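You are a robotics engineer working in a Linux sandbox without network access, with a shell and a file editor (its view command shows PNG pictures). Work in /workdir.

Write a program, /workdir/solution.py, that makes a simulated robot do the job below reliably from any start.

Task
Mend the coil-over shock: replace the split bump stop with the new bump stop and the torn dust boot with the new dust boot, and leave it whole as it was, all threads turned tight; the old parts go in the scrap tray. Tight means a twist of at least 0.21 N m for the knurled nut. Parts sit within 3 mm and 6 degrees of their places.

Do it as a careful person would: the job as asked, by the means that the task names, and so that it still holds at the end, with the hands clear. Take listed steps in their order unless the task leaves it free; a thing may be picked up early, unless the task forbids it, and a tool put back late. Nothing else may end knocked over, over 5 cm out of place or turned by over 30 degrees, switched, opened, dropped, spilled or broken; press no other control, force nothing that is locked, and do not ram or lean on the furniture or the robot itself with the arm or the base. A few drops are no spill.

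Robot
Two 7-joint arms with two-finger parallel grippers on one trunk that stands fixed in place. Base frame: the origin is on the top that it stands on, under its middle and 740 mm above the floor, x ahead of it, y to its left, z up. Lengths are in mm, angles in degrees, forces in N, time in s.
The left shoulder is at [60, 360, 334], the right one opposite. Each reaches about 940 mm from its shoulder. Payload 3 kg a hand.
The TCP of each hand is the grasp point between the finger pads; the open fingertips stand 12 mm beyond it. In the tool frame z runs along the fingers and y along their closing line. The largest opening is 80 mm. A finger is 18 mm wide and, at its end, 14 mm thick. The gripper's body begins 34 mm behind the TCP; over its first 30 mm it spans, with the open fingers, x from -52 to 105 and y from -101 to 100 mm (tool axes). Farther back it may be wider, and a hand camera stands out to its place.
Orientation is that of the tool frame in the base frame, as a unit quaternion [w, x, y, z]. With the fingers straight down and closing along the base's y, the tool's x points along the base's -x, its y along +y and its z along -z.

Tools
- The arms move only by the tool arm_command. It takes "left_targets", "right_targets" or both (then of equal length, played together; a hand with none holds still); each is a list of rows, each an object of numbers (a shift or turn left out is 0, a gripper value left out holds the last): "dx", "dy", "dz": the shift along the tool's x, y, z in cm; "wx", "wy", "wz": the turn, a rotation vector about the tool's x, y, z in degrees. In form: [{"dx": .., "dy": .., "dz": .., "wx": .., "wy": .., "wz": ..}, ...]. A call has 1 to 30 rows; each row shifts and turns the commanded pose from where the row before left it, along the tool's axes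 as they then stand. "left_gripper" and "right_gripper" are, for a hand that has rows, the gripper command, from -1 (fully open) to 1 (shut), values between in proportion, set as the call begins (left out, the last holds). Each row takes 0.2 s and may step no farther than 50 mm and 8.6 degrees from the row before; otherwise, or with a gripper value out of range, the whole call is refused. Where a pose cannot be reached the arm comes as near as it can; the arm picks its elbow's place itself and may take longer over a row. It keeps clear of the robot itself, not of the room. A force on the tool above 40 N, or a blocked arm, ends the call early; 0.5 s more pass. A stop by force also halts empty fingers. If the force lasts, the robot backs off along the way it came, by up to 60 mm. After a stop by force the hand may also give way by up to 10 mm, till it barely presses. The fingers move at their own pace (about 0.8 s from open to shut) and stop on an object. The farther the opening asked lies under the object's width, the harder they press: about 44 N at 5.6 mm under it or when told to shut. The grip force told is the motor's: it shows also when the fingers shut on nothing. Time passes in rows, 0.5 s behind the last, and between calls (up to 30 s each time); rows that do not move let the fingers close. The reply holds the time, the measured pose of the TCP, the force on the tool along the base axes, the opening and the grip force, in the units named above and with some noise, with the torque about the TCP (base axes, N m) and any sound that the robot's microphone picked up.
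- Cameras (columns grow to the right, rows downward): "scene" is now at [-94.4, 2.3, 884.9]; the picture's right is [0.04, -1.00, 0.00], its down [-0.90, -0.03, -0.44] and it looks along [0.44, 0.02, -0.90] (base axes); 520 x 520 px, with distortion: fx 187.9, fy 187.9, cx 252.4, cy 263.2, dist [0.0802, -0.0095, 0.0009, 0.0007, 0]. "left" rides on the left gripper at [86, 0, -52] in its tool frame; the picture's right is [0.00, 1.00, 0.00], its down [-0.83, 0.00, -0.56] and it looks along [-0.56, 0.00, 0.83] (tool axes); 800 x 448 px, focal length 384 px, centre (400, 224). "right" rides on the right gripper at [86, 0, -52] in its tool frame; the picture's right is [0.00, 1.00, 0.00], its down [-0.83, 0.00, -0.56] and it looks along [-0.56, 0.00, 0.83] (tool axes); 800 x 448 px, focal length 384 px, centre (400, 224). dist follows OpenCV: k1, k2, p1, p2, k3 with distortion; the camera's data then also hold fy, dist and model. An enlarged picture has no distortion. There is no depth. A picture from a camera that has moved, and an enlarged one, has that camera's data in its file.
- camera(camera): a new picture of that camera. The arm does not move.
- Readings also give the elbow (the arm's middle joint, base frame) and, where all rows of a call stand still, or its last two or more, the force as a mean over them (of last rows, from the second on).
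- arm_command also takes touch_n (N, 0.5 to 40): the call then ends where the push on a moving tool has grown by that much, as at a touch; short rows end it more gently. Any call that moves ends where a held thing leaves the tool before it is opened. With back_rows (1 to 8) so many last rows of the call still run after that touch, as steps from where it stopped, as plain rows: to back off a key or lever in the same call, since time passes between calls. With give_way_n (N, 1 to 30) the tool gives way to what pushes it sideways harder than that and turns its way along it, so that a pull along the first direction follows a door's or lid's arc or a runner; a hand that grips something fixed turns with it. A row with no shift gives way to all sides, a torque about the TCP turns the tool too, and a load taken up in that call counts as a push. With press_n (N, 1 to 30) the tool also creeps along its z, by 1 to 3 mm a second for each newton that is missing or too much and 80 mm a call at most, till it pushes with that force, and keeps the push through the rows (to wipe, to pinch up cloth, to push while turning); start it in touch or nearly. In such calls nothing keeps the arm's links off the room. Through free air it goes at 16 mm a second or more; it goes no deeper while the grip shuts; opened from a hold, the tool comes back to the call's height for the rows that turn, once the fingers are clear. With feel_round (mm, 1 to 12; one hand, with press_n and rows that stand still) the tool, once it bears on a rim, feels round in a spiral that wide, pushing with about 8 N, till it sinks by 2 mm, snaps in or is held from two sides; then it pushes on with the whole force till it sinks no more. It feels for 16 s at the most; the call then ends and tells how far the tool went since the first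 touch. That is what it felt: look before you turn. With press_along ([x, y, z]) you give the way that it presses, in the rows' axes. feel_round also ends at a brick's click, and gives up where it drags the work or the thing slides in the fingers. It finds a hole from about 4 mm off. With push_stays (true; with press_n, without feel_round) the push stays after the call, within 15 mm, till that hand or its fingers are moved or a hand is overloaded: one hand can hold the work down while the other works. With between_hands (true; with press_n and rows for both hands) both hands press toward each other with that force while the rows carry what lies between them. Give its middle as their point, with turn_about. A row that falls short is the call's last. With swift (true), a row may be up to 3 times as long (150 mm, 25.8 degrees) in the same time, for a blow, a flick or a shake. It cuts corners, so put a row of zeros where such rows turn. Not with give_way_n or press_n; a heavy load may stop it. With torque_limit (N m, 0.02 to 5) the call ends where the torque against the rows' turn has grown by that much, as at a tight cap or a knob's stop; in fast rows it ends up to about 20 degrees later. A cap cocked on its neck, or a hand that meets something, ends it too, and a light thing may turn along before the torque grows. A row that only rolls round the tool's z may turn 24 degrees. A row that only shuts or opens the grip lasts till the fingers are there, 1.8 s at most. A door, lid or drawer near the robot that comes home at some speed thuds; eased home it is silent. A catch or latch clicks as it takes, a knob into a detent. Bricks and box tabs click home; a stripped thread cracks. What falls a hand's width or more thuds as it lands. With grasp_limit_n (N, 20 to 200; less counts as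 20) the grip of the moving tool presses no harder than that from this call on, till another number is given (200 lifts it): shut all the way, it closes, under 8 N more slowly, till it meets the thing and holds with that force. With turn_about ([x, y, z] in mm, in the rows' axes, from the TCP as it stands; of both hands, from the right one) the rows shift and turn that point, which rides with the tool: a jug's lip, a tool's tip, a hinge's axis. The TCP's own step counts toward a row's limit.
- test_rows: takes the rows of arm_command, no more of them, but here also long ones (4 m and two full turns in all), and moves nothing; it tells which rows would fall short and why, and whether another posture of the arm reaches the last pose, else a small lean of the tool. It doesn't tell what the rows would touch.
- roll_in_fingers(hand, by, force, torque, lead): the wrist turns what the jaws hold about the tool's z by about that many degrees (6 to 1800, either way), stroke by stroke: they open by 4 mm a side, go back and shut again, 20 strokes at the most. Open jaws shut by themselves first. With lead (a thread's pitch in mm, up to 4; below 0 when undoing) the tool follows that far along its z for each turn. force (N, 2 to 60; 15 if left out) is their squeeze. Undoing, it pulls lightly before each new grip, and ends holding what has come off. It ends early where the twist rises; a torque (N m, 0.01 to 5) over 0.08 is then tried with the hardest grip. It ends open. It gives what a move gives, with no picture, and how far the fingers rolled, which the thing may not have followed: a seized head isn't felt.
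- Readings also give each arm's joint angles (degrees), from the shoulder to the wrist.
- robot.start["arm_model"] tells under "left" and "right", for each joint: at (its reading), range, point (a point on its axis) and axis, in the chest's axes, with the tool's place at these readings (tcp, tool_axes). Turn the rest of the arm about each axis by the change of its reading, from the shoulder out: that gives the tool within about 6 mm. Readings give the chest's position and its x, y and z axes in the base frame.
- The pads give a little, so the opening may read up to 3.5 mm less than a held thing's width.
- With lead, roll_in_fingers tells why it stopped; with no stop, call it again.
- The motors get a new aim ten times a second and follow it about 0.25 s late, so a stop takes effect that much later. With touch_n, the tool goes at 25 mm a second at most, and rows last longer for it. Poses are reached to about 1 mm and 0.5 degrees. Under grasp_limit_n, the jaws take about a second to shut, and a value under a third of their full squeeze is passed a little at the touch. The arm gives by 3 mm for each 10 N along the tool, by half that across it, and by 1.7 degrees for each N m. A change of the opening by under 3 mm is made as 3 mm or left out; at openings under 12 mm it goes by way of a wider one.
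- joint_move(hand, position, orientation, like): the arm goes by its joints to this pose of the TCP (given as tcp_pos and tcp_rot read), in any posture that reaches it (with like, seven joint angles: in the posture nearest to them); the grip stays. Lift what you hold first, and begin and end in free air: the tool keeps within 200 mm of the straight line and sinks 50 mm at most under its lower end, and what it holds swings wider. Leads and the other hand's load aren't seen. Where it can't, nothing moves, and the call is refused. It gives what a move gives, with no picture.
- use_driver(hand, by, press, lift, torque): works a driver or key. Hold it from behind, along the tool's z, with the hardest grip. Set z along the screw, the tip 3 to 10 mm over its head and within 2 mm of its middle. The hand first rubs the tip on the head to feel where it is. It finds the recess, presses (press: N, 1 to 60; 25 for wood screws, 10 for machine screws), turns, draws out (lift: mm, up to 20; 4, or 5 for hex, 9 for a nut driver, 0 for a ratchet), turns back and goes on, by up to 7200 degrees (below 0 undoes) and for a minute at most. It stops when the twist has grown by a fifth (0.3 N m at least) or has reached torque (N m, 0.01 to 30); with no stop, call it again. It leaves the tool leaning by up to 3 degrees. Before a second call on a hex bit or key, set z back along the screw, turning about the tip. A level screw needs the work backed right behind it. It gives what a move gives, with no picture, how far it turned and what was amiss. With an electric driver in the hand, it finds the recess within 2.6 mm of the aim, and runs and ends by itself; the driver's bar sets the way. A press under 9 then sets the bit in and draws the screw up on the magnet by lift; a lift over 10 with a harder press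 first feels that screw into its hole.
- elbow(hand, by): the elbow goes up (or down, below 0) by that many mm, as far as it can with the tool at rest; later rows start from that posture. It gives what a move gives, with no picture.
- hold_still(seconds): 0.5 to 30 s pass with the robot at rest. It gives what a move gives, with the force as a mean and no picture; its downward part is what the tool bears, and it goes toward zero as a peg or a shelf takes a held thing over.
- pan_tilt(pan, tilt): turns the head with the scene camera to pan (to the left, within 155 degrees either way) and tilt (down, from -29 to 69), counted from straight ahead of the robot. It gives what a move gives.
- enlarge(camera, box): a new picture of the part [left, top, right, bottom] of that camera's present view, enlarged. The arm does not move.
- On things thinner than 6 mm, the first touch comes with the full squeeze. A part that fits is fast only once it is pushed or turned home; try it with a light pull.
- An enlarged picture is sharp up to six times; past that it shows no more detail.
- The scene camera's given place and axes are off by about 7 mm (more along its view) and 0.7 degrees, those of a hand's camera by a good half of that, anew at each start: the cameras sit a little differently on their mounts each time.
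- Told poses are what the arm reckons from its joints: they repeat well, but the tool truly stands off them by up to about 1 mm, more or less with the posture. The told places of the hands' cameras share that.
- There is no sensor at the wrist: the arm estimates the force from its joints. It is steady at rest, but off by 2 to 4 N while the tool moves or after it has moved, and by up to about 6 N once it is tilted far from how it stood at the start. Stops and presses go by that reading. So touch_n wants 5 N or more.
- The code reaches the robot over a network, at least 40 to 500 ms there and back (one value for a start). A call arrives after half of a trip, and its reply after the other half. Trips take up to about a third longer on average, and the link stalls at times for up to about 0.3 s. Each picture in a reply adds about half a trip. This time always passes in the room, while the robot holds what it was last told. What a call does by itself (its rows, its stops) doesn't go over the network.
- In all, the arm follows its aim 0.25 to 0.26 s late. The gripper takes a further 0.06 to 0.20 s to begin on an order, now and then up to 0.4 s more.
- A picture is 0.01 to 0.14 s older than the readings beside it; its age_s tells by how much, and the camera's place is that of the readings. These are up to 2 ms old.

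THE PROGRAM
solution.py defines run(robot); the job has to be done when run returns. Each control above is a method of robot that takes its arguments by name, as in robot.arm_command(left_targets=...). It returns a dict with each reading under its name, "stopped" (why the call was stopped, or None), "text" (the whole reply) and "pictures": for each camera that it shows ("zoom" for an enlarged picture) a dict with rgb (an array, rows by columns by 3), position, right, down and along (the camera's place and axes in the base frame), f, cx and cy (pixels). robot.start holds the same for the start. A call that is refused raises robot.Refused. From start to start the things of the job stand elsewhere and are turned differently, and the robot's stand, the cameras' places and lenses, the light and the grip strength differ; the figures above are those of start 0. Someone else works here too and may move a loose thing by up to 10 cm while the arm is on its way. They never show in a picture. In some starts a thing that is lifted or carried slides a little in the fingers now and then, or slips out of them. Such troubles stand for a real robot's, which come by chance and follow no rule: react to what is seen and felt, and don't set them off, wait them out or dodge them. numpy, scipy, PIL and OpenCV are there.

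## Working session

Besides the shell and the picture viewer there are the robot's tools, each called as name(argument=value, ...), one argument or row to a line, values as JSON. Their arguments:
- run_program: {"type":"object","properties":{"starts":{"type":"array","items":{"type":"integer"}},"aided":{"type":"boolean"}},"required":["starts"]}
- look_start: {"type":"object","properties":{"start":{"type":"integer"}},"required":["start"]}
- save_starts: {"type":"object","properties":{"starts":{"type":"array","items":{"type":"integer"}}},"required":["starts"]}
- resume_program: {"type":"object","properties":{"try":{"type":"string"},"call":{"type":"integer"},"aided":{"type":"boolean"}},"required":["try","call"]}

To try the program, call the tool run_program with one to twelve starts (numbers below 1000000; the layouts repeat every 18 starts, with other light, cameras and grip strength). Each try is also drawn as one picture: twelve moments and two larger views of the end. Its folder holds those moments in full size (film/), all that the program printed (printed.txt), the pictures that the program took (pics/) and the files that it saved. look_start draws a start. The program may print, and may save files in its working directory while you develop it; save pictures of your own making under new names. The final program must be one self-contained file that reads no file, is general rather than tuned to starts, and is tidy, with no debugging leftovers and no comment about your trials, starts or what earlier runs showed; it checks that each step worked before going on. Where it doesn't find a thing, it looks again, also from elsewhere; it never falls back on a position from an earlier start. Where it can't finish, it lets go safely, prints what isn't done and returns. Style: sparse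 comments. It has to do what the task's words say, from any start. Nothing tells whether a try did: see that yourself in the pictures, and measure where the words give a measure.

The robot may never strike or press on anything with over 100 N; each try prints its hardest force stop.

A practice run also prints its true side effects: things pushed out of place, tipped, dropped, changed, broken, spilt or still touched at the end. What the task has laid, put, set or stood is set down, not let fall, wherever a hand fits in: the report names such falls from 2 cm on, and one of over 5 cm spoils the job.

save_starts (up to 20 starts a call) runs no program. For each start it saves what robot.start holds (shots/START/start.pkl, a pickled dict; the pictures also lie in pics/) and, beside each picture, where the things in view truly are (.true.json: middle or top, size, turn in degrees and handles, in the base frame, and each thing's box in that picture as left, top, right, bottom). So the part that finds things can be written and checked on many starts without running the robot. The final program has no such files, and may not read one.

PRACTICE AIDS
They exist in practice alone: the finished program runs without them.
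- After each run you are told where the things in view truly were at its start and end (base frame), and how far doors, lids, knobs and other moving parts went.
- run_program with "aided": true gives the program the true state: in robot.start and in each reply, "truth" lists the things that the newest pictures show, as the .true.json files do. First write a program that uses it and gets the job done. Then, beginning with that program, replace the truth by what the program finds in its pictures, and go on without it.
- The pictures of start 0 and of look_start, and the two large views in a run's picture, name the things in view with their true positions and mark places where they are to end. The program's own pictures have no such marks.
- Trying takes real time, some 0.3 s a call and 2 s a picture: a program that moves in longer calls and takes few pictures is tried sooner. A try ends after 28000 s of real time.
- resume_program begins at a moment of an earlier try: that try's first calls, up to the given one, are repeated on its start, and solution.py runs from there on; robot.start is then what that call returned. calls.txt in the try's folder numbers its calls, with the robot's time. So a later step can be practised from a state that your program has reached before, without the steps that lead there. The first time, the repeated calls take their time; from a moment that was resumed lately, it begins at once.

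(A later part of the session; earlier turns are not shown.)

```bash
cd /workdir; cat src/d_z_models.py src/e_view.py
```

```text
@dataclass(frozen=True)
class Part:
    """A part of the shock. Seat is where its foot sits on the shock; other heights count from its foot.

    It is gripped at grip with that lean when it stands, and at waist when it does not.
    Let go at a tilt under tipping, it settles upright.
    """
    name: str
    shape: object
    tint: tuple
    height: float
    radius: float
    seat: float
    grip: float
    waist: float
    width: float
    lean: float
    force: float
    tipping: float
    soft: bool = False

    @property
    def size(self):
        return max(self.height, 2 * self.radius)

    @property
    def opening(self):
        return min(80, self.width + 22)

    @property
    def tight_opening(self):
        return self.width + 11

    @property
    def least_width(self):
        return self.width * (0.6 if self.soft else 0.68)

    def skin(self, pose):
        return pose.outward(np.vstack([ring(r, z, 24) for r, z in self.shape.corners]))

    def middle(self, pose):
        return pose.point(self.height / 2)

    def top(self, pose):
        return self.skin(pose)[:, 2].max()

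    def upright_lean(self, axis):
        """The lean that stands it up, given its axis in the tool frame. The spring stands on either end."""
        ends = 2 if self is SPRING else 1
        return 13 + wrap(ends * (np.degrees(np.arctan2(axis[..., 0], -axis[..., 2])) - 13)) / ends

    def block(self, pose):
        half = self.height / 2 * length(pose.axis[:2]), 0
        return Block(self.middle(pose), self.top(pose), half, self.radius, bearing(pose.axis))

    def resting(self, xy, frame, floor):
        """The pose in which it touches the floor with its middle over xy."""
        pose = Pose(at(xy, 0) - frame[:, 2] * self.height / 2, frame)
        return pose.moved(UP * (floor - self.skin(pose)[:, 2].min()))


# Tints are bounds on red/green, green/blue and brightness, against the grey of the bench.
ANY = 0, 99
RED = (1.45, 99), (0.7, 1.2), ANY
BLUE = ANY, (0, 0.72), ANY
PALE = (0.85, 1.15), (0.85, 1.15), (0.6, 99)

NUT = Part("knurled nut", Lathe((5.2, 0), (10.4, 0.6), (10.4, 5), (14.7, 5.5), (14.7, 15.3), (6.15, 16)),
           tint=((0.85, 1.2), (0.8, 1.05), (0, 0.85)),
           height=16, radius=15, seat=180, grip=13.5, waist=10.5, width=30, lean=0, force=25, tipping=50)
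CAP = Part("spring top cap", Lathe((5.3, 0), (22.5, 0.5), (22.5, 5), (29, 6), (29, 12), (28, 13), (18, 13.9),
                                   (18, 18), (13.5, 19), (14, 20.8), (5.3, 21)),
           tint=((0.85, 1.3), (0.8, 1.8), ANY),
           height=21, radius=29, seat=158, grip=18.5, waist=10, width=57.5, lean=0, force=30, tipping=74)
SPRING = Part("coil spring", Coil(26, 2.75, (0, 0.8, 5.7, 6.5), (3, 3.5, 94.5, 95)), tint=RED,
              height=98, radius=29, seat=65, grip=97, waist=86, width=58, lean=0, force=25, tipping=22)
OLD_BOOT = Part("torn dust boot", Lathe((0, 0), (19, 0), (29, 0), (29, 3), (22, 3), (22, 83.5), (20.7, 87), (7.8, 87), (0, 87)),
                tint=((0.9, 1.3), (0.9, 1.15), (0.2, 0.75)),
                height=87, radius=29, seat=62, grip=73, waist=70, width=44, lean=43, force=20, tipping=27, soft=True)
OLD_STOP = Part("split bump stop", Lathe((7, 0), (14.5, 0), (16, 1.5), (16, 9), (13, 10.5), (15, 12.5), (15, 17),
                                         (11.6, 18.5), (12.9, 20.5), (12, 26), (6.5, 26)),
                tint=((1.15, 1.9), (1.15, 1.9), (0, 0.75)),
                height=26, radius=16, seat=112, grip=17, waist=11, width=32, lean=42, force=20, tipping=36, soft=True)
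NEW_BOOT = replace(OLD_BOOT, name="new dust boot", tint=((0.85, 1.2), (0.8, 1.05), (0, 0.55)))
NEW_STOP = replace(OLD_STOP, name="new bump stop", tint=((1.0, 1.35), (1.55, 99), (0.3, 99)), grip=19)
OLD_PARTS = OLD_BOOT, OLD_STOP

ROD_TIP = 190
PITCH = 1.5
COLUMN = (33, 64), (17, 112), (6, ROD_TIP)  # radius and top of the spring seat, the damper and the rod
ROD = Lathe((0, 100), (6, 100), (6, 155), (5, 155), (5, ROD_TIP), (0, ROD_TIP))
BOLTS = rectangle(33, 48, 13)
PLATE = Frame(rectangle(45, 60, 0), rectangle(45, 60, 8), *(BOLTS[:, None] + ring(4.2, 0, 12)), box=(45, 60, 8))
WHOLE = Group((PLATE, 0), (CAP.shape, CAP.seat), (NUT.shape, NUT.seat),
              filling=Lathe((0, 8), (22, 8), (22, 50), (33, 50), (33, 66), (30, 66), (30, 160), (0, 160)))
TRAY = Frame(rectangle(87, 77, 35), rectangle(82, 72, 35), spacing=6)
LEAFLET = Frame([(-96, -210, 0), (-96, 210, 0), (57, 210, 265), (57, -210, 265)], spacing=8)


class View:
    """A picture with its camera. The lens is the camera's offset from its told place, in its own axes."""
    EDGE = 0.02

    def __init__(self, picture, lens=np.zeros(6)):
        self.picture, self.rgb = picture, picture["rgb"].astype(np.float32)
        self.f, self.middle = picture["f"], np.array([picture["cx"], picture["cy"]])
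        self.told = Pose(np.array(picture["position"]), np.c_[picture["right"], picture["down"], picture["along"]])
        self.correct(lens)
        self.open = np.ones(self.rgb.shape[:2], np.uint8)
        self.open[:3] = self.open[-3:] = self.open[:, :3] = self.open[:, -3:] = 0
        smooth = cv2.GaussianBlur(self.rgb, (0, 0), 0.9)
        level = 8 * (cv2.GaussianBlur(self.rgb.mean(2), (0, 0), 5)[..., None] + 25)
        across, down = cv2.Sobel(smooth, -1, 1, 0) / level, cv2.Sobel(smooth, -1, 0, 1) / level
        self.sharp = np.dstack([(across * across).mean(2), (across * down).mean(2), (down * down).mean(2)])
        soft = self.sharp / (self.sharp[..., :1] + self.sharp[..., 2:] + self.EDGE ** 2)
        self.soft = cv2.GaussianBlur(soft, (0, 0), 1.0)
        self.busy = self.soft[..., 0] + self.soft[..., 2] > 0.6
        some = smooth[::4, ::4].reshape(-1, 3)
        pale = some[(some.max(1) < 1.35 * some.min(1)) & (some.min(1) > 70)]
        red, green, blue = np.moveaxis((smooth + 4) / (np.median(pale, 0) + 4 if len(pale) else 160), -1, 0)
        self.tones = np.dstack([red / green, green / blue, np.max([red, green, blue], 0)])

    def correct(self, lens):
        self.camera = Pose(self.told.outward(lens[:3]), self.told.frame @ turn(lens[3:]))

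    def coarse(self, point, scale):
        """This view, shrunk till a pixel spans so many millimetres at a point."""
        factor = min(1, self.scale(point) / scale)
        rgb, shown = (cv2.resize(image, None, fx=factor, fy=factor, interpolation=cv2.INTER_AREA) for image in (self.rgb, self.open))
        cx, cy = (self.middle + 0.5) * factor - 0.5
        view = View({**self.picture, "rgb": rgb, "f": self.f * factor, "cx": cx, "cy": cy})
        view.camera, view.open = self.camera, view.open & shown
        return view

    def without(self, solids):
        """This view, blind to whatever these clouds of points cover."""
        view = copy(self)
        view.open = self.open.copy()
        for points in solids:
            view.open[self.hull(points, 3)] = 0
        return view

    def tinted(self, tint):
        low, high = np.transpose(tint)
        return ((self.tones > low) & (self.tones < high)).all(2)

    def likely(self, mask, z, size, count):
        """The places on a level about which a mask is densest."""
        grid = np.stack(np.meshgrid(np.arange(-200, 900, 3.0), np.arange(-750, 750, 3.0), z), -1)[:, :, 0]
        density = self.sample((mask * self.open).astype(np.float32), self.project(grid))
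        density = cv2.GaussianBlur(density, (0, 0), size / 8.5)
        places = []
        while len(places) < count and density.max() > 0.04:
            places.append(grid.reshape(-1, 3)[density.argmax()])
            density[length(grid - places[-1]) < size] = 0
        return places

    def project(self, points):
        local = (points - self.camera.foot) @ self.camera.frame
        return local[..., :2] / np.maximum(local[..., 2:], 1) * self.f + self.middle

    def on_level(self, pixels, z):
        flat = (np.asarray(pixels) - self.middle) / self.f
        rays = np.concatenate([flat, np.ones_like(flat[..., :1])], -1) @ self.camera.frame.T
        return self.camera.foot + rays * (z - self.camera.foot[2]) / np.minimum(rays[..., 2:], -0.02)

    def scale(self, point):
        """Millimetres per pixel at a point."""
        return max((point - self.camera.foot) @ self.camera.axis, 30) / self.f

    def hull(self, points, grow=0):
        mask = np.zeros_like(self.open)
        ahead = points[self.camera.inward(points)[:, 2] > 10]
        if len(ahead):
            cv2.fillConvexPoly(mask, cv2.convexHull(self.project(ahead).round().astype(np.int32)), 1)
        return cv2.dilate(mask, np.ones((2 * grow + 1,) * 2)) > 0

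    def sample(self, image, pixels):
        if not pixels.size:
            return np.zeros(pixels.shape[:-1] + image.shape[2:])
        grid = pixels.reshape(-1, pixels.shape[-2], 2).astype(np.float32)
        return cv2.remap(image, grid, None, cv2.INTER_LINEAR).reshape(pixels.shape[:-1] + image.shape[2:])

    def contrast(self, tensor, pixels, normals):
        """Squared contrast across the expected edges, less that along them."""
        xx, xy, yy = np.moveaxis(self.sample(tensor, pixels), -1, 0)
        x, y = np.moveaxis(normals, -1, 0)
        return np.maximum((xx - yy) * (x * x - y * y) + 4 * xy * x * y, 0)

    def outline(self, shape, pose, others=()):
        """The edge points of a shape that this view can show, and their normals in the picture."""
        points, tangents = shape.edges(pose.inward(self.camera.foot))
        points, tangents = pose.outward(points), tangents @ pose.frame.T
        shown = self.sample(self.open, self.project(points)) > 0
        points, tangents = points[shown], tangents[shown]
        sight = self.camera.foot - points
        sight /= length(sight)[:, None]
        rays = points[:, None] + sight[:, None] * np.geomspace(1, 200, 64)[:, None]
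        shown = length(np.cross(sight, tangents)) > 0.3 * length(tangents)
        for solid, place in [(shape, pose), *others]:
            shown &= ~solid.contains(place.inward(rays)).any(1)
        points, tangents = points[shown], tangents[shown]
        ahead = self.project(points + 0.01 * tangents) - self.project(points)
        return points, ahead[:, ::-1] * [1, -1] / length(ahead)[:, None]

    def match(self, points, normals, reach):
        """For each expected edge point, where the picture has that edge and how surely (0 to 1)."""
        steps = np.arange(-reach - 0.5, reach + 0.6, 0.5)
        pixels = self.project(points)
        power = self.contrast(self.sharp, pixels + steps[:, None, None] * normals, normals)
        power = cv2.GaussianBlur(power.astype(np.float32), (1, 3), 0)
        before, here, after = power[:-2], power[1:-1], power[2:]
        sure = here / (here + self.EDGE ** 2) * (here >= before) * (here > after)
        best = (sure * np.exp(-(steps[1:-1, None] / reach) ** 2)).argmax(0), np.arange(len(points))
        bend = np.minimum(before[best] - 2 * here[best] + after[best], -1e-12)
        offset = steps[1:-1][best[0]] + np.clip(0.25 * (before[best] - after[best]) / bend, -0.25, 0.25)
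        return pixels + offset[:, None] * normals, sure[best]

    def search(self, shape, poses, shifts, others=()):
        """The best of these poses under any of these shifts, with the share of its edges that show."""
        best = 0, poses[0]
        for pose in poses:
            points, normals = self.outline(shape, pose, others)
            if len(points) < 15:
                continue
            some = slice(None, None, len(points) // 200 + 1)
            scores = self.contrast(self.soft, self.project(points[some] + shifts[:, None]), normals[some]).mean(1)
            if scores.max() > best[0]:
                best = scores.max(), pose.moved(shifts[scores.argmax()])
        return best

    def fit(self, shape, pose, doubt, others=()):
        """Refines a pose, and rates how well its edges of all directions show.

        Doubt tells how far it may shift along and turn about the base axes.
        """
        start, change, doubt = pose, np.zeros(6), np.array(doubt, float)
        about = pose.point(shape.corners[:, 1].mean()) if hasattr(shape, "corners") else pose.foot
        for reach in 5, 3, 2, 2:
            points, normals = self.outline(shape, pose, others)
            if len(points) < 15:
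                return 0, pose
            targets, sure = self.match(points, normals, reach)
            local = pose.inward(points)

            def misses(change):
                pixels = self.project(start.moved(change[:3], turn(change[3:]), about).outward(local))
                return ((pixels - targets) * normals).sum(1)

            change = solve(misses, change, doubt, sure, reach / 3)
            pose = start.moved(change[:3], turn(change[3:]), about)
        shown = sure * np.exp(-(misses(change) / 1.2) ** 2)
        return np.sqrt(abs(np.linalg.det(normals.T * shown @ normals) / np.linalg.det(normals.T @ normals))), pose

    def spot(self, shape, places, yaws, reach):
        """The best fit of a large thing that stands on the bench near one of these places."""
        best = 0, None
        for place in places:
            coarse = self.coarse(place, 2)
            poses = [Pose.upright(at(place, 0), yaw) for yaw in yaws]
            _, pose = coarse.search(shape, poses, lattice(1.7 * coarse.scale(place), *reach, 0))
            best = max(best, self.fit(shape, pose, (9, 9, 0.5, 0.1, 0.1, 4)), key=first)
        return best

    def shows(self, points):
        """The share of these points that lie in the open part of the picture."""
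        return self.sample(self.open, self.project(points)).mean()

    def filled(self, part, pose):
        """How well a part's outline is filled with its tint, from 0 to 1."""
        inside = self.hull(part.skin(pose)) & (self.open > 0)
        return min(1, self.tinted(part.tint)[inside].mean() / 0.4) if inside.any() else 0

    def guesses(self, part, place, floor, tilted):
        """Poses of a part that shows at a place: tilted any way, or else standing on either end."""
        for tilt in range(18, 180, 18) if tilted else (0, 180):
            if tilt <= 90 or part is not SPRING:
                lean = turn([0, tilt, 0])
                middle = self.on_level(self.project(place), part.middle(part.resting(place, lean, floor))[2])
                for yaw in np.linspace(0, 360, int(28 * abs(lean[0, 2])) + 1, endpoint=False):
                    for spin in part.shape.yaws[::3 if tilted else 1]:
                        yield part.resting(middle, turn(UP * yaw) @ lean @ turn(UP * spin), floor)

    def recognise(self, part, guesses):
        """The best fit of a loose part from these guesses, and how well its edges and its tint show."""
        place, tilted = part.middle(guesses[0]), 1 < guesses[0].tilt < 179
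        coarse, fine = self.coarse(place, part.size / 65), self.coarse(place, part.size / 170)
        reach = 6 + 0.2 * part.size
        shifts = lattice(1.5 * coarse.scale(place), reach, reach, 0)
        doubt = (4, 4, 3, 10, 10, 10) if tilted else (4, 4, 0.3, 0.05, 0.05, part.shape.spin)
        fits = []
        for _, pose in sorted((coarse.search(part.shape, [pose], shifts) for pose in guesses), key=first)[-12:]:
            if tilted:
                nearby = [pose.moved(0, turn(tip), part.middle(pose)) for tip in lattice(6, 6, 6, 0) @ pose.frame.T]
                _, pose = coarse.search(part.shape, nearby, shifts[length(shifts) < reach / 3])
            score, pose = fine.fit(part.shape, coarse.fit(part.shape, pose, doubt)[1], doubt)
            score *= self.filled(part, pose) * min(1, 2 * self.shows(part.skin(pose))) * (0.9 if tilted else 1)
            fits.append((score * np.sqrt(len(fine.outline(part.shape, pose)[0])), score, pose))
        return max(fits, key=first)[1:]
```

```bash
cd /workdir; cat src/f_bench.py src/g_hands.py
```

```text
class Bench:
    """What is known of the things on the bench, and the looks that tell it."""

    def __init__(self, robot):
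        self.robot = robot
        self.head, self.head_shift = View(robot.start["pictures"]["scene"]), np.zeros(3)
        self.shock = self.tray = self.leaflet = self.overview = None
        self.places, self.false_leads = {}, []

    def rod(self, height):
        return self.shock.foot + UP * height

    def height(self, part):
        """How high on the shock a part sits; 0 if it is elsewhere."""
        offset = self.places[part].foot - self.shock.foot if part in self.places else 0 * UP
        return offset[2] if length(offset[:2]) < 8 and offset[2] > 40 else 0

    def seated(self, part):
        return abs(self.height(part) - part.seat) < 3.5

    def in_tray(self, points):
        return (np.abs(self.tray.inward(points)[..., :2]) < (82, 72)).all(-1)

    def floor(self, point):
        on_plate = (np.abs(self.shock.inward(point)[:2]) < (45, 60)).all()
        return 8 if on_plate else 4 if self.in_tray(point) else 0

    def bare(self, spots):
        """Which of these spots the overview showed as plain bench."""
        plain = (self.overview.tinted(PALE) & ~self.overview.busy).astype(np.float32)
        return self.overview.sample(plain, self.overview.project(spots[:, None] + lattice(12, 48, 48, 0))).mean(1) > 0.9

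    def blocks(self, but=None, shock=True):
        if self.shock is None:
            return []
        blocks = [part.block(pose) for part, pose in self.places.items() if part is not but and (shock or not self.height(part))]
        if shock:
            blocks += [Block(self.shock.foot, top, radius=radius) for radius, top in COLUMN]
            blocks += [Block(bolt, 13, radius=4) for bolt in self.shock.outward(BOLTS)]
            blocks.append(Block(self.shock.foot, 6, (45, 60), yaw=self.shock.yaw))
        for x, y, half in (84.5, 0, (3, 77)), (-84.5, 0, (3, 77)), (0, 74.5, (87, 3)), (0, -74.5, (87, 3)):
            blocks.append(Block(self.tray.outward(at((x, y), 0)), 35, half, yaw=self.tray.yaw))
        return blocks + [Block(self.leaflet.foot, 268, (97, 210), 8, self.leaflet.yaw, 0.55)]

    def solids(self, but):
        """Clouds of points that cover the known things."""
        column = [np.vstack([ring(radius, 8, 12), ring(radius, top, 12)]) + self.shock.foot for radius, top in COLUMN]
        others = [part.skin(pose) for part, pose in self.places.items() if part is not but]
        return column + others + [self.leaflet.outward(LEAFLET.points)]

    def head_view(self, points):
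        """An enlarged picture from the head that takes in these points."""
        pixels = self.head.project(points)
        middle, half = (pixels.min(0) + pixels.max(0)) / 2, np.ptp(pixels, axis=0).max() / 2
        box = np.clip(np.r_[middle - half, middle + half], 0, len(self.head.rgb))
        view = View(self.robot.enlarge(camera="scene", box=box.astype(int).tolist())["pictures"]["zoom"])
        view.camera = view.camera.moved(self.head_shift)
        return view

    def hand_view(self, arm):
        view = View(self.robot.camera(camera=arm.side)["pictures"][arm.side], arm.lens)
        return view.without(arm.tcp + finger_points(arm.width) @ arm.tool.T)

    def survey(self):
        """Finds the shock, the tray and the leaflet."""
        for tilt in None, 66, 56:
            if tilt:
                self.robot.pan_tilt(pan=0, tilt=tilt)
                self.head = View(self.robot.camera(camera="scene")["pictures"]["scene"])
            view = self.head_view(np.array([[x, y, z] for x, z in ((70, 0), (700, 270)) for y in (-600, 560)]))
            blue, red, printed = view.tinted(BLUE), view.tinted(RED), view.tinted(PALE) & view.busy
            shock = view.spot(WHOLE, view.likely(blue, 8, 90, 4), range(-90, 90, 6), (36, 36))
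            tray = view.spot(TRAY, view.likely(red, 20, 150, 3), range(0, 180, 4), (45, 45))
            leaflet = view.spot(LEAFLET, view.likely(printed, 230, 300, 2), range(-30, 31, 2), (150, 130))
            if min(shock[0], tray[0], leaflet[0]) > 0.42:
                break
        for name, (score, _), least in ("shock", shock, 0.42), ("scrap tray", tray, 0.36), ("leaflet", leaflet, 0.2):
            if score < least:
                raise Retry("could not find the " + name)
        self.shock, self.tray, self.leaflet, self.overview = shock[1], tray[1], leaflet[1], view

    def calibrate(self, arm, views):
        """Solves views of the whole shock for the hand camera's offset and the shock's place as this arm reckons it."""
        def shock(values):
            return self.shock.moved(values[6:9], turn(UP * values[9]), self.shock.foot)

        def matched(view, pose, reach):
            points, normals = view.outline(WHOLE, pose)
            return view, pose.inward(points), normals, *view.match(points, normals, reach)

        def misses(values):
            for view in views:
                view.correct(values[:6])
            return np.concatenate([((view.project(shock(values).outward(points)) - targets) * normals).sum(1)
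                                   for view, points, normals, targets, _ in found])

        def solved(values, spreads):
            sure = np.concatenate([match[4] for match in found])
            for spread in spreads:
                values = solve(misses, values, np.r_[4, 4, 8, 0.6, 0.6, 0.6, 20, 20, 1, 3], sure, spread)
            return np.mean(sure * np.exp(-(misses(values) / 1.2) ** 2)), values

        values, found = np.zeros(10), []
        for view in views:
            _, pose = view.search(WHOLE, [shock(values)], lattice(0.9, 9, 9, 9) if found else lattice(1.5, 30, 30, 9))
            found.append(matched(view, view.fit(WHOLE, pose, (4, 4, 4, 0.6, 0.6, 2))[1], 2))
            _, values = solved(values, (20, 4, 1))
        for reach in 3, 2:
            found = [matched(view, shock(values), reach) for view in views]
            score, values = solved(values, (0.7,))
        if score > 0.5:
            arm.lens, arm.shock = values[:6], shock(values)
            shift = at(arm.shock.foot - self.shock.foot, 0)
            self.shock, self.tray, self.leaflet = arm.shock, self.tray.moved(shift), self.leaflet.moved(shift)
            self.places = {part: pose.moved(shift) for part, pose in self.places.items()}
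            self.head_shift, self.overview.camera = self.head_shift + shift, self.overview.camera.moved(shift)

    def see_tray(self, view, reach=20):
        yaws = self.tray.yaw + lattice(3, reach / 3)[:, 0]
        score, pose = view.without(self.solids(None)).spot(TRAY, [self.tray.foot], yaws, (reach, reach))
        if score > 0.4:
            self.tray = pose
        return score > 0.4

    def see_on_rod(self, view, part):
        """Looks for a part anywhere between its seat and the rod's tip."""
        best, hiding = (0, None), [(ROD, self.shock)]
        heights = np.outer(np.arange(-2, ROD_TIP + 1 - part.seat, 0.6), UP)
        shifts = (lattice(0.6, 1.2, 1.2, 0)[:, None] + heights).reshape(-1, 3)
        for yaw in part.shape.yaws:
            _, pose = view.search(part.shape, [Pose.upright(self.rod(part.seat), yaw)], shifts, hiding)
            pose = Pose(at(self.shock.foot, pose.foot[2]), pose.frame)
            best = max(best, view.fit(part.shape, pose, (0.5, 0.5, 3, 0.5, 0.5, part.shape.spin), hiding), key=first)
        return self.keep(part, best[0] and best[0] * view.filled(part, best[1]), best[1], 0.29)

    def trials(self, views, part, thorough):
        """Views and guesses for a loose part: as it was last seen, then standing where its tint shows, then tilted."""
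        known, leads = [self.places[part]] if part in self.places else [], []
        if known and known[0].tilt < 20:
            middle = part.middle(known[0])
            known = [part.resting(middle, turn(UP * known[0].yaw), self.floor(middle))]
        known += part.shape.likenesses(known[0]) if known else []
        for view in (view.without(self.solids(part)) for view in views):
            if known:
                yield view, known
            places = [place for place in view.likely(view.tinted(part.tint) & view.busy, part.height / 2, part.size, 10)
                      if all(length(place - part.middle(pose)) < 140 for pose in known) and self.could_hold(place)]
            leads += [(view, place) for place in places[:3]]
        for tilted in (False, True)[:1 + thorough]:
            for view, place in leads:
                yield view, list(view.guesses(part, place, self.floor(place), tilted))

    def sight(self, views, part, thorough=True):
        best = 0, None
        for view, guesses in self.trials(views, part, thorough):
            best = max(best, view.recognise(part, guesses), key=first)
            if best[0] > 0.55:
                break
        return best

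    def could_hold(self, place):
        offset = place - self.shock.foot
        return (offset[0] < 380 and abs(offset[1]) < 600 and place[0] > 20
                and all(block.distance(place) > 0 for block in ROBOT_BLOCKS)
                and sum(length(place - lead) < 30 for lead in self.false_leads) < 2)

    def keep(self, part, score, pose, least=0.4):
        if score > least:
            self.places[part] = pose
        return score > least

    def see_loose(self, view, part):
        return self.keep(part, *self.sight([view], part))

    def in_view(self, view, part):
        return view.without(self.solids(part)).shows(part.skin(self.places[part])) > 0.6

    def refresh(self, view, but=None):
        """Follows the loose parts in a view, since someone may have moved them."""
        for part in list(self.places):
            if part is not but and not self.height(part) and self.in_view(view, part):
                self.keep(part, *self.sight([view], part, False), 0.5)

    def scan(self, parts):
        """Searches the bench for loose parts with the head camera, a piece at a time."""
        tiles = [rectangle(240, 250, 0) + (x, self.shock.foot[1] + y, 0) for x in (210, 510) for y in (-370, 0, 370)]
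        views = [self.head_view(tile) for tile in tiles]
        for part in parts:
            self.keep(part, *self.sight(views, part))


class Option(NamedTuple):
    score: float
    room: float
    arm: Arm
    stance: np.ndarray
    opening: float

    def raised(self, z):
        return np.r_[self.stance[:2], z, self.stance[3:]]

    def watching(self, z):
        """Raised, at a lean that lets the camera see the place below."""
        return np.r_[self.stance[:2], z, self.stance[3], np.clip(self.stance[4], 0, 50)]


class Hands:
    """Moves one arm at a time among the things on the bench, and minds what it holds."""

    def __init__(self, robot, bench):
        self.bench = bench
        self.arms = [Arm(robot, "left"), Arm(robot, "right")]
        self.held = self.hold = None
        self.turned = {}

    def points(self, opening):
        """The fingers and what they hold, in the tool frame."""
        return np.vstack([jaw_points(opening)] + ([self.held.skin(self.hold)] if self.held else []))

    def best(self, arm, wanted, opening, blocks, cost=0, enough=30, loaded=True):
        """The best of these stances: one with room round it that can be reached from above."""
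        above = np.maximum(wanted, (-np.inf, -np.inf, 280, -np.inf, -np.inf))
        points = self.points(opening) if loaded else jaw_points(opening)
        room = np.minimum(clearance(arm, wanted, points, blocks), clearance(arm, above, points, []))
        for stance in arm.balked:
            room[(np.abs(wanted - stance)[:, [0, 1, 3]] < (40, 40, 25)).all(1)] = -100
        swing = np.abs(wanted[:, 3] - arm.heading)
        merit = np.minimum(np.minimum(room, enough), 20 * room - 60)
        scores = merit - cost - swing / 60 - 2 * (swing > 4) - 5 * (arm is not self.arm)
        i = np.argmax(scores)
        return Option(scores[i], room[i], arm, wanted[i], opening)

    def go(self, goal):
        """A move through free air."""
        for _ in range(4):
            stopped = self.arm.move(goal)
            if stopped and self.held:
                self.check_hold()
            if stopped and "left the tool" not in stopped:
                raise Retry("the hand met something")
            if not stopped and length(self.arm.tcp - goal[:3]) < 3:
                return
        self.arm.balked.append(np.r_[goal, self.arm.stance[len(goal):]])
        raise Retry("the hand fell short")

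    def travel(self, goal):
        """Rises, crosses at the lowest height that is clear and comes down to a stance."""
        arm, points, blocks = self.arm, self.points(self.arm.width), self.bench.blocks()
        start = arm.stance
        if length(goal - start) < 1:
            return
        lowest = 125 + max(depth(points, lean) for lean in (start[4], goal[4]))
        away = bearing((start + goal)[:2] / 2 - arm.shoulder)
        turning = arm.shoulder + 430 * circle(np.radians(away))[0][:2]
        detour = [np.r_[turning, 0, away + end[3] - bearing(end[:2] - arm.shoulder), 0] for end in (start, goal)]
        best = 0, None
        for via, height in [(via, height) for via in ([], detour) for height in np.arange(lowest, 450, 30)]:
            stops = [np.r_[stop[:2], max(stop[2], height), stop[3:]] for stop in (start, *via, goal)]
            path = np.vstack([arm.path(a, b, 25) for a, b in zip(stops, stops[1:])])
            room = clearance(arm, path, points, blocks)
            opening_up = np.argmin(np.r_[np.diff(room) > 0, False])
            best = max(best, (room[opening_up:].min(), stops), key=first)
            if best[0] > 20 or (best[0] > 10 and height > 419):
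                break
        if best[1] is None:
            raise Retry("there is no clear way")
        for stop in best[1] + [goal]:
            if length(stop - arm.stance) > 1:
                self.go(stop)

    def lower(self, goal, slack):
        """Goes down by feel; tells whether the hand got within slack of the goal."""
        for _ in range(6):
            before = self.arm.tcp[2]
            self.arm.move(goal, pace=2, touch_n=7)
            if self.arm.tcp[2] - goal[2] < slack or before - self.arm.tcp[2] < 1.5:
                break
        return self.arm.tcp[2] - goal[2] < slack

    def lift(self, z):
        for _ in range(4):
            if not self.arm.move(at(self.arm.aim, z), touch_n=12):
                return
            self.check_hold()
        raise Retry("it does not lift")

    def park(self):
        arm = self.arm
        spot = arm.shoulder + (490, arm.sign * 170)
        self.travel(np.r_[spot, 480, bearing(spot - arm.shoulder) - arm.sign * 45, 0])
        tcp, _, pivots, _ = arm.forward(arm.joints[None])
        housing = pivots[:, 0] + (0, -65 * arm.sign, 10)
        other = self.arms[arm is self.arms[0]]
        other.in_the_way = np.vstack([link_points(pivots)[0], (tcp + pivots[:, 6]) / 2, (pivots[:, 0] + pivots[:, 3]) / 2, housing])

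    def use(self, arm):
        if arm is not self.arm:
            self.park()
            self.arm = arm
            self.bench.shock = arm.shock or self.bench.shock

    def look(self):
        view = self.bench.hand_view(self.arm)
        return view.without([self.held.skin(self.hold.moved(self.arm.tcp, self.arm.tool))]) if self.held else view

    def grasp(self, part):
        """The new boot has to stay round to go onto the shock, so it is only pinched where it stands."""
        arm = self.arm
        if part is NEW_BOOT and self.bench.places[part].tilt < 10:
            arm.pinch(part.width - 4)
        else:
            arm.grip(0, grasp_limit_n=part.force)
        if not part.least_width < arm.width < part.width + 3:
            raise Retry("the fingers did not close on it")
        self.take(part)

    def take(self, part):
        hold = self.bench.places.pop(part).moved(-self.arm.tool.T @ self.arm.tcp, self.arm.tool.T)
        if attitude(0, part.upright_lean(hold.axis))[2] @ hold.axis < 0:
            hold = hold.flipped(part.height)
        middle, squared = part.middle(hold), turn(np.degrees(np.cross(hold.axis, hold.axis * (1, 0, 1))))
        self.held, self.hold = part, hold.moved((0, -middle[1], 0), squared, middle)
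        self.turned[part] = self.turned.get(part, 0) - self.arm.heading
        self.check_hold(4)

    def check_hold(self, reach=8):
        """Looks how the held part sits in the fingers; raises Retry if it has gone."""
        arm, part = self.arm, self.held
        view = self.bench.hand_view(arm)
        squash = np.diag([1, min(1, (arm.width + 1) / part.width) if part.soft else 1, 1])
        for wider, swing in (1, 0), (2, 24), (2, 96):
            guess = Pose(self.hold.foot, squash @ self.hold.frame).moved(arm.tcp, arm.tool)
            pivots = [guess.moved(0, turn(arm.tool[:, 1] * angle), arm.tcp) for angle in range(-swing, swing + 1, 8)]
            _, pose = view.search(part.shape, pivots, lattice(0.6 * wider, reach * wider, 1.2, reach * wider) @ arm.tool.T)
            score, pose = view.fit(part.shape, pose, (3, 3, 3, 1.5, 1.5, min(part.shape.spin, 1)))
            if score * view.filled(part, pose) > 0.3 and arm.width > part.least_width:
                hold = pose.moved(-arm.tool.T @ arm.tcp, arm.tool.T)
                self.hold = Pose(hold.foot, np.linalg.inv(squash) @ hold.frame)
                return
        if arm.width < part.least_width or (part is NEW_BOOT and view.filled(part, guess) < 0.5):
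            self.held = None
            raise Retry("it slipped out of the fingers")

    def upright_lean(self):
        return self.held.upright_lean(self.hold.axis)

    def holds_well(self):
        """Whether the held part can go onto the shock in this grip."""
        part, height = self.held, self.hold.inward(np.zeros(3))[2]
        centred = part is not NUT or abs(part.middle(self.hold)[0]) < 1.6
        in_shape = self.arm.width > part.width - 7
        return abs(self.upright_lean() - part.lean) < 5 and -5 < height - part.grip < 9 and centred and in_shape

    def landing_height(self, lean):
        """How high over a floor the TCP is when the held part, or else the hand, comes down on it."""
        return max(depth(self.held.skin(self.hold), lean), depth(finger_points(80), lean) + 2, depth(PALM, lean) + 6)

    def release(self, opening):
        self.bench.places[self.held] = self.hold.moved(self.arm.tcp, self.arm.tool)
        self.turned[self.held] += self.arm.heading
        self.held = None
        self.arm.grip(opening)

    def back_off(self):
        if not self.held:
            self.arm.grip(min(80, max(self.arm.width, 40) + 12))
        self.arm.move(at(self.arm.aim, max(self.arm.aim[2], ROD_TIP + 25 + depth(self.points(80), self.arm.lean))), touch_n=15)
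```

```bash
cd /workdir; cat src/h_job.py
```

```text
class Job:
    def __init__(self, robot):
        self.bench = Bench(robot)
        self.hands = Hands(robot, self.bench)
        self.tight, self.laid = False, set()
        self.steps = [
            ("find the shock and the new parts", self.prepare),
            *self.errands("take off the {}", (NUT, CAP, SPRING), self.set_aside, self.stands_aside),
            *self.errands("put the {} in the scrap tray", OLD_PARTS, self.scrap, self.scrapped),
            *self.errands("fit the {}", (NEW_STOP, NEW_BOOT, SPRING, CAP), self.put_on, self.bench.seated),
            *self.errands("screw the {} tight", [NUT], self.screw_on, lambda _: self.tight),
            ("look into the scrap tray", self.review_tray),
            *self.errands("check that the {} is in the scrap tray", OLD_PARTS, self.scrap, self.scrapped),
            ("draw the hands back", self.hands.park),
        ]

    @property
    def arm(self):
        return self.hands.arm

    @property
    def tray_arm(self):
        """The arm that is neither cramped nor stretched over the scrap tray."""
        return min(self.hands.arms, key=lambda arm: abs(length(self.bench.tray.foot[:2] - arm.shoulder) - 480))

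    def errands(self, title, parts, deliver, done):
        return [(title.format(part.name), partial(self.bring, part, deliver, done)) for part in parts]

    def carry_out(self):
        attempts = 0
        while self.steps:
            title, step = self.steps[0]
            try:
                step()
                self.steps, attempts = self.steps[1:], 0
            except Retry as trouble:
                attempts += 1
                if attempts > 9:
                    raise Halt(f"too many attempts to {title}")
                print(f"Trying again to {title}: {trouble}")
                self.hands.back_off()

    def prepare(self):
        hands, bench = self.hands, self.bench
        for arm in hands.arms:
            hands.use(arm)
        hands.park()
        bench.survey()
        bench.places = {part: Pose.upright(bench.rod(part.seat)) for part in (OLD_STOP, OLD_BOOT, SPRING, CAP, NUT)}
        for arm in reversed(hands.arms):
            self.calibrate(arm)
        hands.park()
        bench.scan([NEW_BOOT, NEW_STOP])
        for part in NEW_BOOT, NEW_STOP:
            self.sweep(part)

    def calibrate(self, arm):
        hands, bench = self.hands, self.bench
        hands.use(arm)
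        arm.grip(80)
        for offset in 0, 35:
            views, headings = [], arm.headings(bench.shock.foot)
            for swing, lean, tcp in ((220, 40, (10, 110, 310)), (250, 0, (0, 0, 235)), (140, 0, (0, 0, 235)),
                                     (30, 0, (0, 0, 235)), (100, 40, (-45, -70, 270))):
                wanted = stances(bench.rod(0) + turn(np.outer(headings, UP)) @ tcp, headings, lean)
                cost = np.abs(np.abs(headings - headings[0]) - swing - offset) / 8
                hands.travel(hands.best(arm, wanted, 80, bench.blocks(), cost).stance)
                views.append(hands.look())
            bench.calibrate(arm, views)
            if arm.shock:
                return
        raise Halt(f"the {arm.side} hand's camera does not make out the shock")

    def bring(self, part, deliver, done):
        """Fetches and delivers a part till it is seen to be where it belongs."""
        try:
            for _ in range(7):
                if not self.hands.held:
                    if part not in self.bench.places:
                        self.find(part)
                    if done(part):
                        return
                    self.laid.discard(part)
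                    self.take_off(part) if self.bench.height(part) else self.pick_up(part)
                deliver(part)
            raise Retry("it does not get there")
        except Retry:
            self.bench.places.pop(part, None)
            raise

    def review_tray(self):
        bench = self.bench
        self.hands.park()
        bench.see_tray(bench.head_view(bench.tray.foot + rectangle(240, 240, 0)), 110)
        bench.scan([part for part in OLD_PARTS if part in self.laid])

    def let_go(self):
        for _ in range(3):
            try:
                self.hands.back_off()
                if self.hands.held:
                    self.set_aside(self.hands.held)
                return self.hands.park()
            except Exception as trouble:
                print("While letting go:", trouble)

    # Looking for parts

    def find(self, part):
        hands, bench = self.hands, self.bench
        if length(self.arm.tcp[:2] - bench.shock.foot[:2]) > 40 and bench.see_loose(hands.look(), part):
            return
        if not (self.inspect(part) or bench.see_loose(hands.look(), part)):
            hands.park()
            bench.scan([part])
            self.sweep(part)

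    def inspect(self, part):
        """Looks for a part on the shock, from a second side if need be."""
        hands, bench, arm = self.hands, self.bench, self.arm
        headings = arm.headings(bench.shock.foot)
        for cost in 0, 30 * (np.abs(headings - arm.heading) < 70):
            hands.travel(hands.best(arm, stances(bench.rod(228), headings, 0), arm.width, bench.blocks(), cost, 15).stance)
            if bench.see_on_rod(hands.look(), part):
                return True
        bench.places.pop(part, None)
        return False

    def sweep(self, part):
        """Searches the bench with the hand cameras, unless the part has been found."""
        hands, bench = self.hands, self.bench
        for x, y in (110, 0), (0, -330), (0, 330), (-90, 0), (160, -330), (160, 330), (-110, -480), (-110, 480):
            if part in bench.places:
                return
            tcp = bench.rod(330) + (x, y, 0)
            option = max((hands.best(arm, stances(tcp, arm.headings(tcp), 25), 80, bench.blocks()) for arm in hands.arms), key=first)
            if option.room > 15:
                hands.use(option.arm)
                self.arm.grip(80)
                hands.travel(option.stance)
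                bench.see_loose(hands.look(), part)
        if part not in bench.places:
            raise Halt(f"could not find the {part.name}")

    # Fetching

    def take_off(self, part):
        hands, bench = self.hands, self.bench
        arm = self.tray_arm if part in OLD_PARTS else self.arm
        hands.use(arm)
        arm.grip(part.opening)
        if not self.inspect(part):
            raise Retry("it is not on the shock")
        if part is NUT:
            self.unscrew()
        else:
            foot = bench.rod(part.seat if bench.seated(part) else bench.height(part))
            bench.places[part] = Pose(foot, bench.places[part].frame)
            wanted = stances(foot + UP * part.grip, arm.headings(foot, 5), part.lean)
            option = hands.best(arm, wanted, part.opening, bench.blocks(shock=False))
            hands.travel(option.raised(ROD_TIP + 35))
            self.close_on(part, option)
        if part is SPRING:
            self.shake_off_boot()
        hands.lift(ROD_TIP + 15 + part.grip)
        hands.check_hold()

    def shake_off_boot(self):
        """The boot clings to the spring: wiggles the spring on its way up till the boot is seen to stay behind."""
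        hands, bench, start = self.hands, self.bench, self.arm.aim
        boot = OLD_BOOT if bench.height(OLD_BOOT) else NEW_BOOT
        for attempt in range(3):
            if attempt:
                hands.lower(start, 3)
            hands.lift(start[2] + 7)
            for x, y in (2, 0), (-2, 0), (0, 2), (0, -2), (0, 0):
                self.arm.move(start + (x, y, 7))
            hands.lift(start[2] + 95)
            hands.check_hold()
            if bench.see_on_rod(hands.look(), boot) and bench.seated(boot):
                return

    def close_on(self, part, option):
        self.hands.go(option.raised(part.top(self.bench.places[part]) + 20))
        if not self.hands.lower(option.stance, 2.5):
            raise Retry("the fingers met something")
        self.hands.grasp(part)

    def pick_up(self, part):
        """Comes down on a loose part in two steps, with a look after each."""
        hands, bench = self.hands, self.bench
        looks = 0
        for _ in range(10):
            option = self.choose_grip(part, bench.places[part])
            if option.room < 0:
                raise Halt(f"cannot get at the {part.name}")
            change = np.abs(option.stance - self.arm.stance)
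            if option.arm is not self.arm or length(change[:2]) > 6 or change[3] > 12 or (looks > 1 and change[4] > 12):
                looks = 0
            hands.use(option.arm)
            if abs(self.arm.width - option.opening) > 3:
                self.arm.grip(option.opening)
            if looks == 0:
                hands.travel(option.watching(215))
            elif looks == 1:
                hands.travel(np.r_[self.arm.stance[:4], option.stance[4]])
                hands.go(option.raised(part.top(bench.places[part]) + 40))
            else:
                self.close_on(part, option)
                hands.lift(self.arm.aim[2] + 25)
                return hands.check_hold()
            view, looks = hands.look(), looks + 1
            if bench.in_view(view, part) and not bench.see_loose(view, part):
                bench.false_leads.append(part.middle(bench.places[part]))
                raise Retry("it is not where it was")
            bench.refresh(view, part)
        raise Retry("it does not stay in one place")

    def choose_grip(self, part, pose):
        """The grip in which a loose part goes onto the shock if there is room for it, else one to stand it elsewhere."""
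        hands, blocks, options = self.hands, self.bench.blocks(part), []
        for arm in hands.arms if pose.tilt < 10 else ():
            headings = arm.headings(pose.foot, 5)
            back = wrap(headings - hands.turned.get(part, 0) - arm.headings(self.bench.shock.foot).mean())
            cost = 8 * (np.abs(back) > 110) * (part in (CAP, SPRING))
            options.append(hands.best(arm, stances(pose.point(part.grip), headings, part.lean), part.opening, blocks, cost))
        if not options or max(options, key=first).room < 9:
            options += [option for arm in hands.arms for option in self.other_grips(arm, part, pose, blocks)]
        return max(options, key=lambda option: option.score - 12 * (part in OLD_PARTS and option.arm is not self.tray_arm))

    def other_grips(self, arm, part, pose, blocks):
        """Grips across a part's axis, also with the very fingertips, rated by how near to upright the hand can then turn it."""
        headings = arm.headings(pose.foot, 5)
        across = np.abs(attitude(headings, 0)[:, :, 1] @ pose.axis)
        headings, leans = headings[across < 0.2][::2 - (across.max() > 0.4)], np.arange(-40, 66, 7)
        heights = [part.waist] if part.height < 40 else [part.waist, part.height / 2, part.height - part.waist]
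        tcps = np.array([pose.point(height) for height in heights])
        wanted = stances(tcps[:, None, None], headings[:, None], leans).reshape(-1, 5)
        lowest = self.bench.floor(part.middle(pose)) + 2 + np.array([depth(jaw_points(0), lean) for lean in wanted[:, 4]])
        lowest = np.maximum(lowest, [depth(PALM, lean) + 4 for lean in wanted[:, 4]])
        rise = np.maximum(lowest - wanted[:, 2], 0)
        wanted[:, 2] += rise
        tools = attitude(wanted[:, 3], wanted[:, 4])
        axis, skin = pose.axis @ tools, (part.skin(pose) - wanted[:, None, :3]) @ tools
        still_tilted = np.maximum(np.abs(part.upright_lean(axis) - 15) - 40, 0)
        usable = ((skin[..., 2].min(1) > -33) | (np.abs(skin[..., 0]).min(1) > 20)) & (rise < 13)
        cost = 8 + still_tilted / 4 * (part not in OLD_PARTS) + rise / 2 + 30 * np.abs(axis[:, 1])
        short = np.c_[tools[:, :2, 2], np.zeros((len(tools), 3))]
        for opening, back in (part.opening, 0), (part.tight_opening, 0), (part.tight_opening, 9):
            extra = (part.opening - opening) / 2 + 2 * back
            yield self.hands.best(arm, (wanted - back * short)[usable], opening, blocks, cost[usable] + extra, 20)

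    # Setting down

    def stands_aside(self, part):
        pose = self.bench.places[part]
        return not self.bench.height(part) and pose.tilt < 12

    def scrapped(self, part):
        """A part that has fallen into the tray is laid down again, unless the fingers cannot get at it."""
        pose = self.bench.places[part]
        return self.bench.in_tray(part.middle(pose)) and (part in self.laid or self.choose_grip(part, pose).room < 2)

    def set_aside(self, part):
        self.set_down(part, lambda: self.choose_spot(part))

    def scrap(self, part):
        self.set_down(part, lambda: self.choose_tray_spot(part), tray=True)

    def landing(self, part, spot, leans, blocks, enough, cost=0):
        """The best stance for setting the held part down on a spot: upright if it can be, else flat on its side."""
        hands, upright = self.hands, self.hands.upright_lean()
        headings, wanted, costs = self.arm.headings(spot), [], []
        for lean in leans:
            height, tilt = hands.landing_height(lean), abs(lean - upright)
            tcps = spot + UP * height - attitude(headings, lean) @ part.middle(hands.hold) * (1, 1, 0)
            wanted.append(stances(tcps, headings, lean))
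            unsteady = tilt if tilt < part.tipping else 88 + abs(tilt - 90)
            costs.append(cost + unsteady / 4 + (height - depth(part.skin(hands.hold), lean)) / 2)
        return hands.best(self.arm, np.vstack(wanted), part.tight_opening, blocks, np.repeat(costs, len(headings)), enough)

    def choose_spot(self, part):
        """A landing near the shock that is clear of all things and of the way to the parts still needed."""
        bench, blocks = self.bench, self.bench.blocks()
        spots = lattice(15, 220, 400, 0) + at(bench.shock.foot, 0)
        reach = length(spots[:, :2] - self.arm.shoulder)
        spots = spots[(spots[:, 0] > 140) & (reach > 300) & (reach < 700) & ~bench.in_tray(spots)]
        free = np.min([block.distance(spots) for block in blocks + ROBOT_BLOCKS], 0) - part.radius
        for other, pose in bench.places.items():
            if other not in OLD_PARTS and not bench.height(other):
                stance = self.choose_grip(other, pose).stance
                points = stance[:3] + np.vstack([*finger_points(66), PALM]) @ attitude(*stance[3:]).T
                low = points[points[:, 2] < part.height + 20]
                free = np.minimum(free, length(spots[:, None, :2] - low[:, :2]).min(1, initial=999) - part.radius + 50)
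        scores = np.minimum(free, 80) - length(spots - bench.shock.foot) / 12 - 100 * ~bench.bare(spots)
        upright = self.hands.upright_lean()
        leans = [upright] if -28 < upright < 50 else np.arange(-60, 71, 10)
        options = []
        for spot in spots[np.argsort(-scores)[:120:4]]:
            option = self.landing(part, spot, leans, blocks, 30)
            again = stances(spot + UP * part.grip, self.arm.headings(spot), part.lean)
            room = min(option.room, self.hands.best(self.arm, again, part.opening, blocks, loaded=False).room)
            options.append((room, option))
            if room > 25:
                break
        return max(options, key=first)[1]

    def choose_tray_spot(self, part):
        """The boot goes into a corner, which leaves room for the bump stop."""
        bench, blocks, options = self.bench, self.bench.blocks(), []
        leans = np.clip(self.hands.upright_lean(), -30, 50) * np.array([1, 0.7, 0.4, 0])
        offsets = lattice(1 if part is OLD_BOOT else 0.5, 1, 1, 0) * (70 - part.radius, 60 - part.radius, 0)
        for offset in offsets:
            spot = bench.tray.outward(offset + 4 * UP)
            options.append(self.landing(part, spot, leans, blocks, 12, -length(offset) / 10 * (part is OLD_BOOT)))
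        return max(options, key=first)

    def set_down(self, part, choose, tray=False):
        hands, bench, arm = self.hands, self.bench, self.arm
        option = choose()
        for _ in range(4):
            if option.room < 0:
                raise Halt(f"there is no room to set the {part.name} down")
            hands.travel(option.watching(option.stance[2] + 110))
            hands.check_hold()
            view = hands.look()
            bench.refresh(view)
            if tray and not bench.see_tray(view):
                self.review_tray()
            elif (hands.best(arm, option.stance[None], option.opening, bench.blocks()).room > 0.6 * min(option.room, 25)
                  and bench.in_tray(option.stance[:3]) == tray):
                break
            option = choose()
        else:
            raise Retry("the place for it keeps changing")
        floor, lean = bench.floor(option.stance[:3]), option.stance[4]
        hands.travel(option.raised(arm.aim[2]))
        hands.go(option.raised(floor + hands.landing_height(lean) + 22))
        hands.check_hold()
        height = hands.landing_height(lean)
        press = min(6, height - depth(finger_points(80), lean) - 2, height - depth(PALM, lean) - 6)
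        if not hands.lower(option.raised(floor + height - press), press + 9):
            raise Retry("something is in the way")
        hands.release(option.opening)
        self.laid.add(part)
        hands.go(option.raised(floor + part.size + 50))
        hands.travel(option.watching(arm.aim[2]))
        if not bench.see_loose(hands.look(), part):
            raise Retry("it is not where it was set down")

    # Fitting

    def over_rod(self, height, heading):
        """The stance that holds the part in line with the rod, its foot at this height."""
        part, hold = self.hands.held, self.hands.hold
        return np.r_[self.bench.rod(height + part.height / 2) - attitude(heading, part.lean) @ part.middle(hold), heading, part.lean]

    def line_up(self, part, heading):
        """Brings the part just over the rod's tip; stands it aside for a new grip if it is not held well."""
        hands = self.hands
        for move, gap in (hands.travel, 25), (hands.go, 7), (hands.go, 5):
            if not hands.holds_well():
                self.set_aside(part)
                return False
            move(self.over_rod(ROD_TIP + gap, heading))
            if gap > 5:
                hands.check_hold()
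        return True

    def put_on(self, part):
        hands, bench, arm = self.hands, self.bench, self.arm
        headings, as_it_was = arm.headings(bench.shock.foot, 5), -hands.turned[part]
        headings += (as_it_was - headings[0] + 2.5) % 5 - 2.5
        cost = 15 * (np.abs(wrap(headings - as_it_was)) > 1) * (part in (CAP, SPRING))
        wanted = stances(bench.rod(part.seat + part.grip), headings, part.lean)
        heading = hands.best(arm, wanted, part.opening, bench.blocks(shock=False), cost).stance[3]
        if not self.line_up(part, heading):
            return
        goal = self.over_rod(part.seat, heading)[:3]
        for _ in range(6):
            if "left the tool" in arm.move(goal - 5 * UP, pace=2, touch_n=7):
                hands.check_hold()
            elif arm.tcp[2] - goal[2] > 3.5 and part is not NEW_BOOT:
                arm.feel_in(10)
                goal = at(arm.tcp, goal[2])
            if arm.tcp[2] - goal[2] < 3.5:
                hands.release(part.opening)
                hands.lift(ROD_TIP + 35)
                return self.inspect(part)
        raise Retry("it does not go down to its seat")

    # The nut

    def swing(self):
        """The lowest and the highest heading that the hand can take on the nut."""
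        headings = self.arm.headings(self.bench.shock.foot)
        wanted = stances(self.bench.rod(NUT.seat + NUT.grip), headings, 0)
        usable = headings[clearance(self.arm, wanted, self.hands.points(50), self.bench.blocks(shock=False)) > 10]
        return usable.min(), usable.max()

    def round_nut(self, heading):
        """Opens, turns to a heading and sets the fingers round the nut again; returns the nut's height."""
        hands, bench, arm = self.hands, self.bench, self.arm
        arm.grip(NUT.opening)
        hands.go(bench.rod(218))
        arm.roll(heading - arm.heading)
        if not bench.see_on_rod(hands.look(), NUT):
            raise Retry("it is not on the rod")
        if not hands.lower(bench.rod(max(bench.height(NUT), NUT.seat - 0.7) + NUT.grip), 2.5):
            raise Retry("the fingers met something")
        return bench.height(NUT)

    def unscrew(self):
        hands, bench, arm = self.hands, self.bench, self.arm
        low, high = self.swing()
        for _ in range(16):
            height = self.round_nut(low)
            arm.grip(0, grasp_limit_n=200 if height < NUT.seat + 1.5 else NUT.force)
            arm.roll(high - low, PITCH)
            if height > NUT.seat + 5 and arm.tug():
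                bench.places[NUT] = Pose.upright(arm.tcp - UP * NUT.grip)
                return hands.take(NUT)
        raise Halt("the nut does not come off")

    def screw_on(self, _):
        hands, arm = self.hands, self.arm
        low, high = self.swing()
        for attempt in range(4):
            if not self.line_up(NUT, high):
                return
            hands.lower(self.over_rod(ROD_TIP - 7, high), 9)
            if attempt:
                arm.feel_in(8)
            arm.roll(low - high, pace=20, press_n=4)
            if not arm.tug():
                hands.release(42)
                return self.tighten(low, high)
            hands.lift(ROD_TIP + 25 + NUT.grip)
            hands.check_hold()
        raise Halt("the nut's thread does not catch")

    def tighten(self, low, high):
        """Runs the nut down till it sinks no more, then turns on with the hardest grip till the fingers slip."""
        arm, height = self.arm, np.inf
        for _ in range(20):
            before, height = height, self.round_nut(high)
            if height > NUT.seat + 1.5 or height < before - 0.5:
                arm.grip(0, grasp_limit_n=20)
                arm.roll(low - high, PITCH, pace=20, torque_limit=0.3)
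                continue
            arm.grip(0, grasp_limit_n=200)
            twists = []
            for _ in range(24):
                arm.roll(-3)
                twists.append(arm.twist)
            if np.ptp(twists[:16]) > 0.35 or np.mean(twists[:16]) > 0.3:
                arm.grip(NUT.opening)
                self.hands.lift(ROD_TIP + 40)
                self.tight = self.inspect(NUT) and self.bench.seated(NUT)
                return
        raise Halt("the nut does not come tight")


def run(robot):
    job = Job(robot)
    try:
        job.carry_out()
        print("Done: the shock has its new bump stop and dust boot, and the old ones are in the scrap tray.")
    except Exception as trouble:
        print(f"Stopped: {trouble}. Not done:", "; ".join(step[0] for step in job.steps))
        job.let_go()
```

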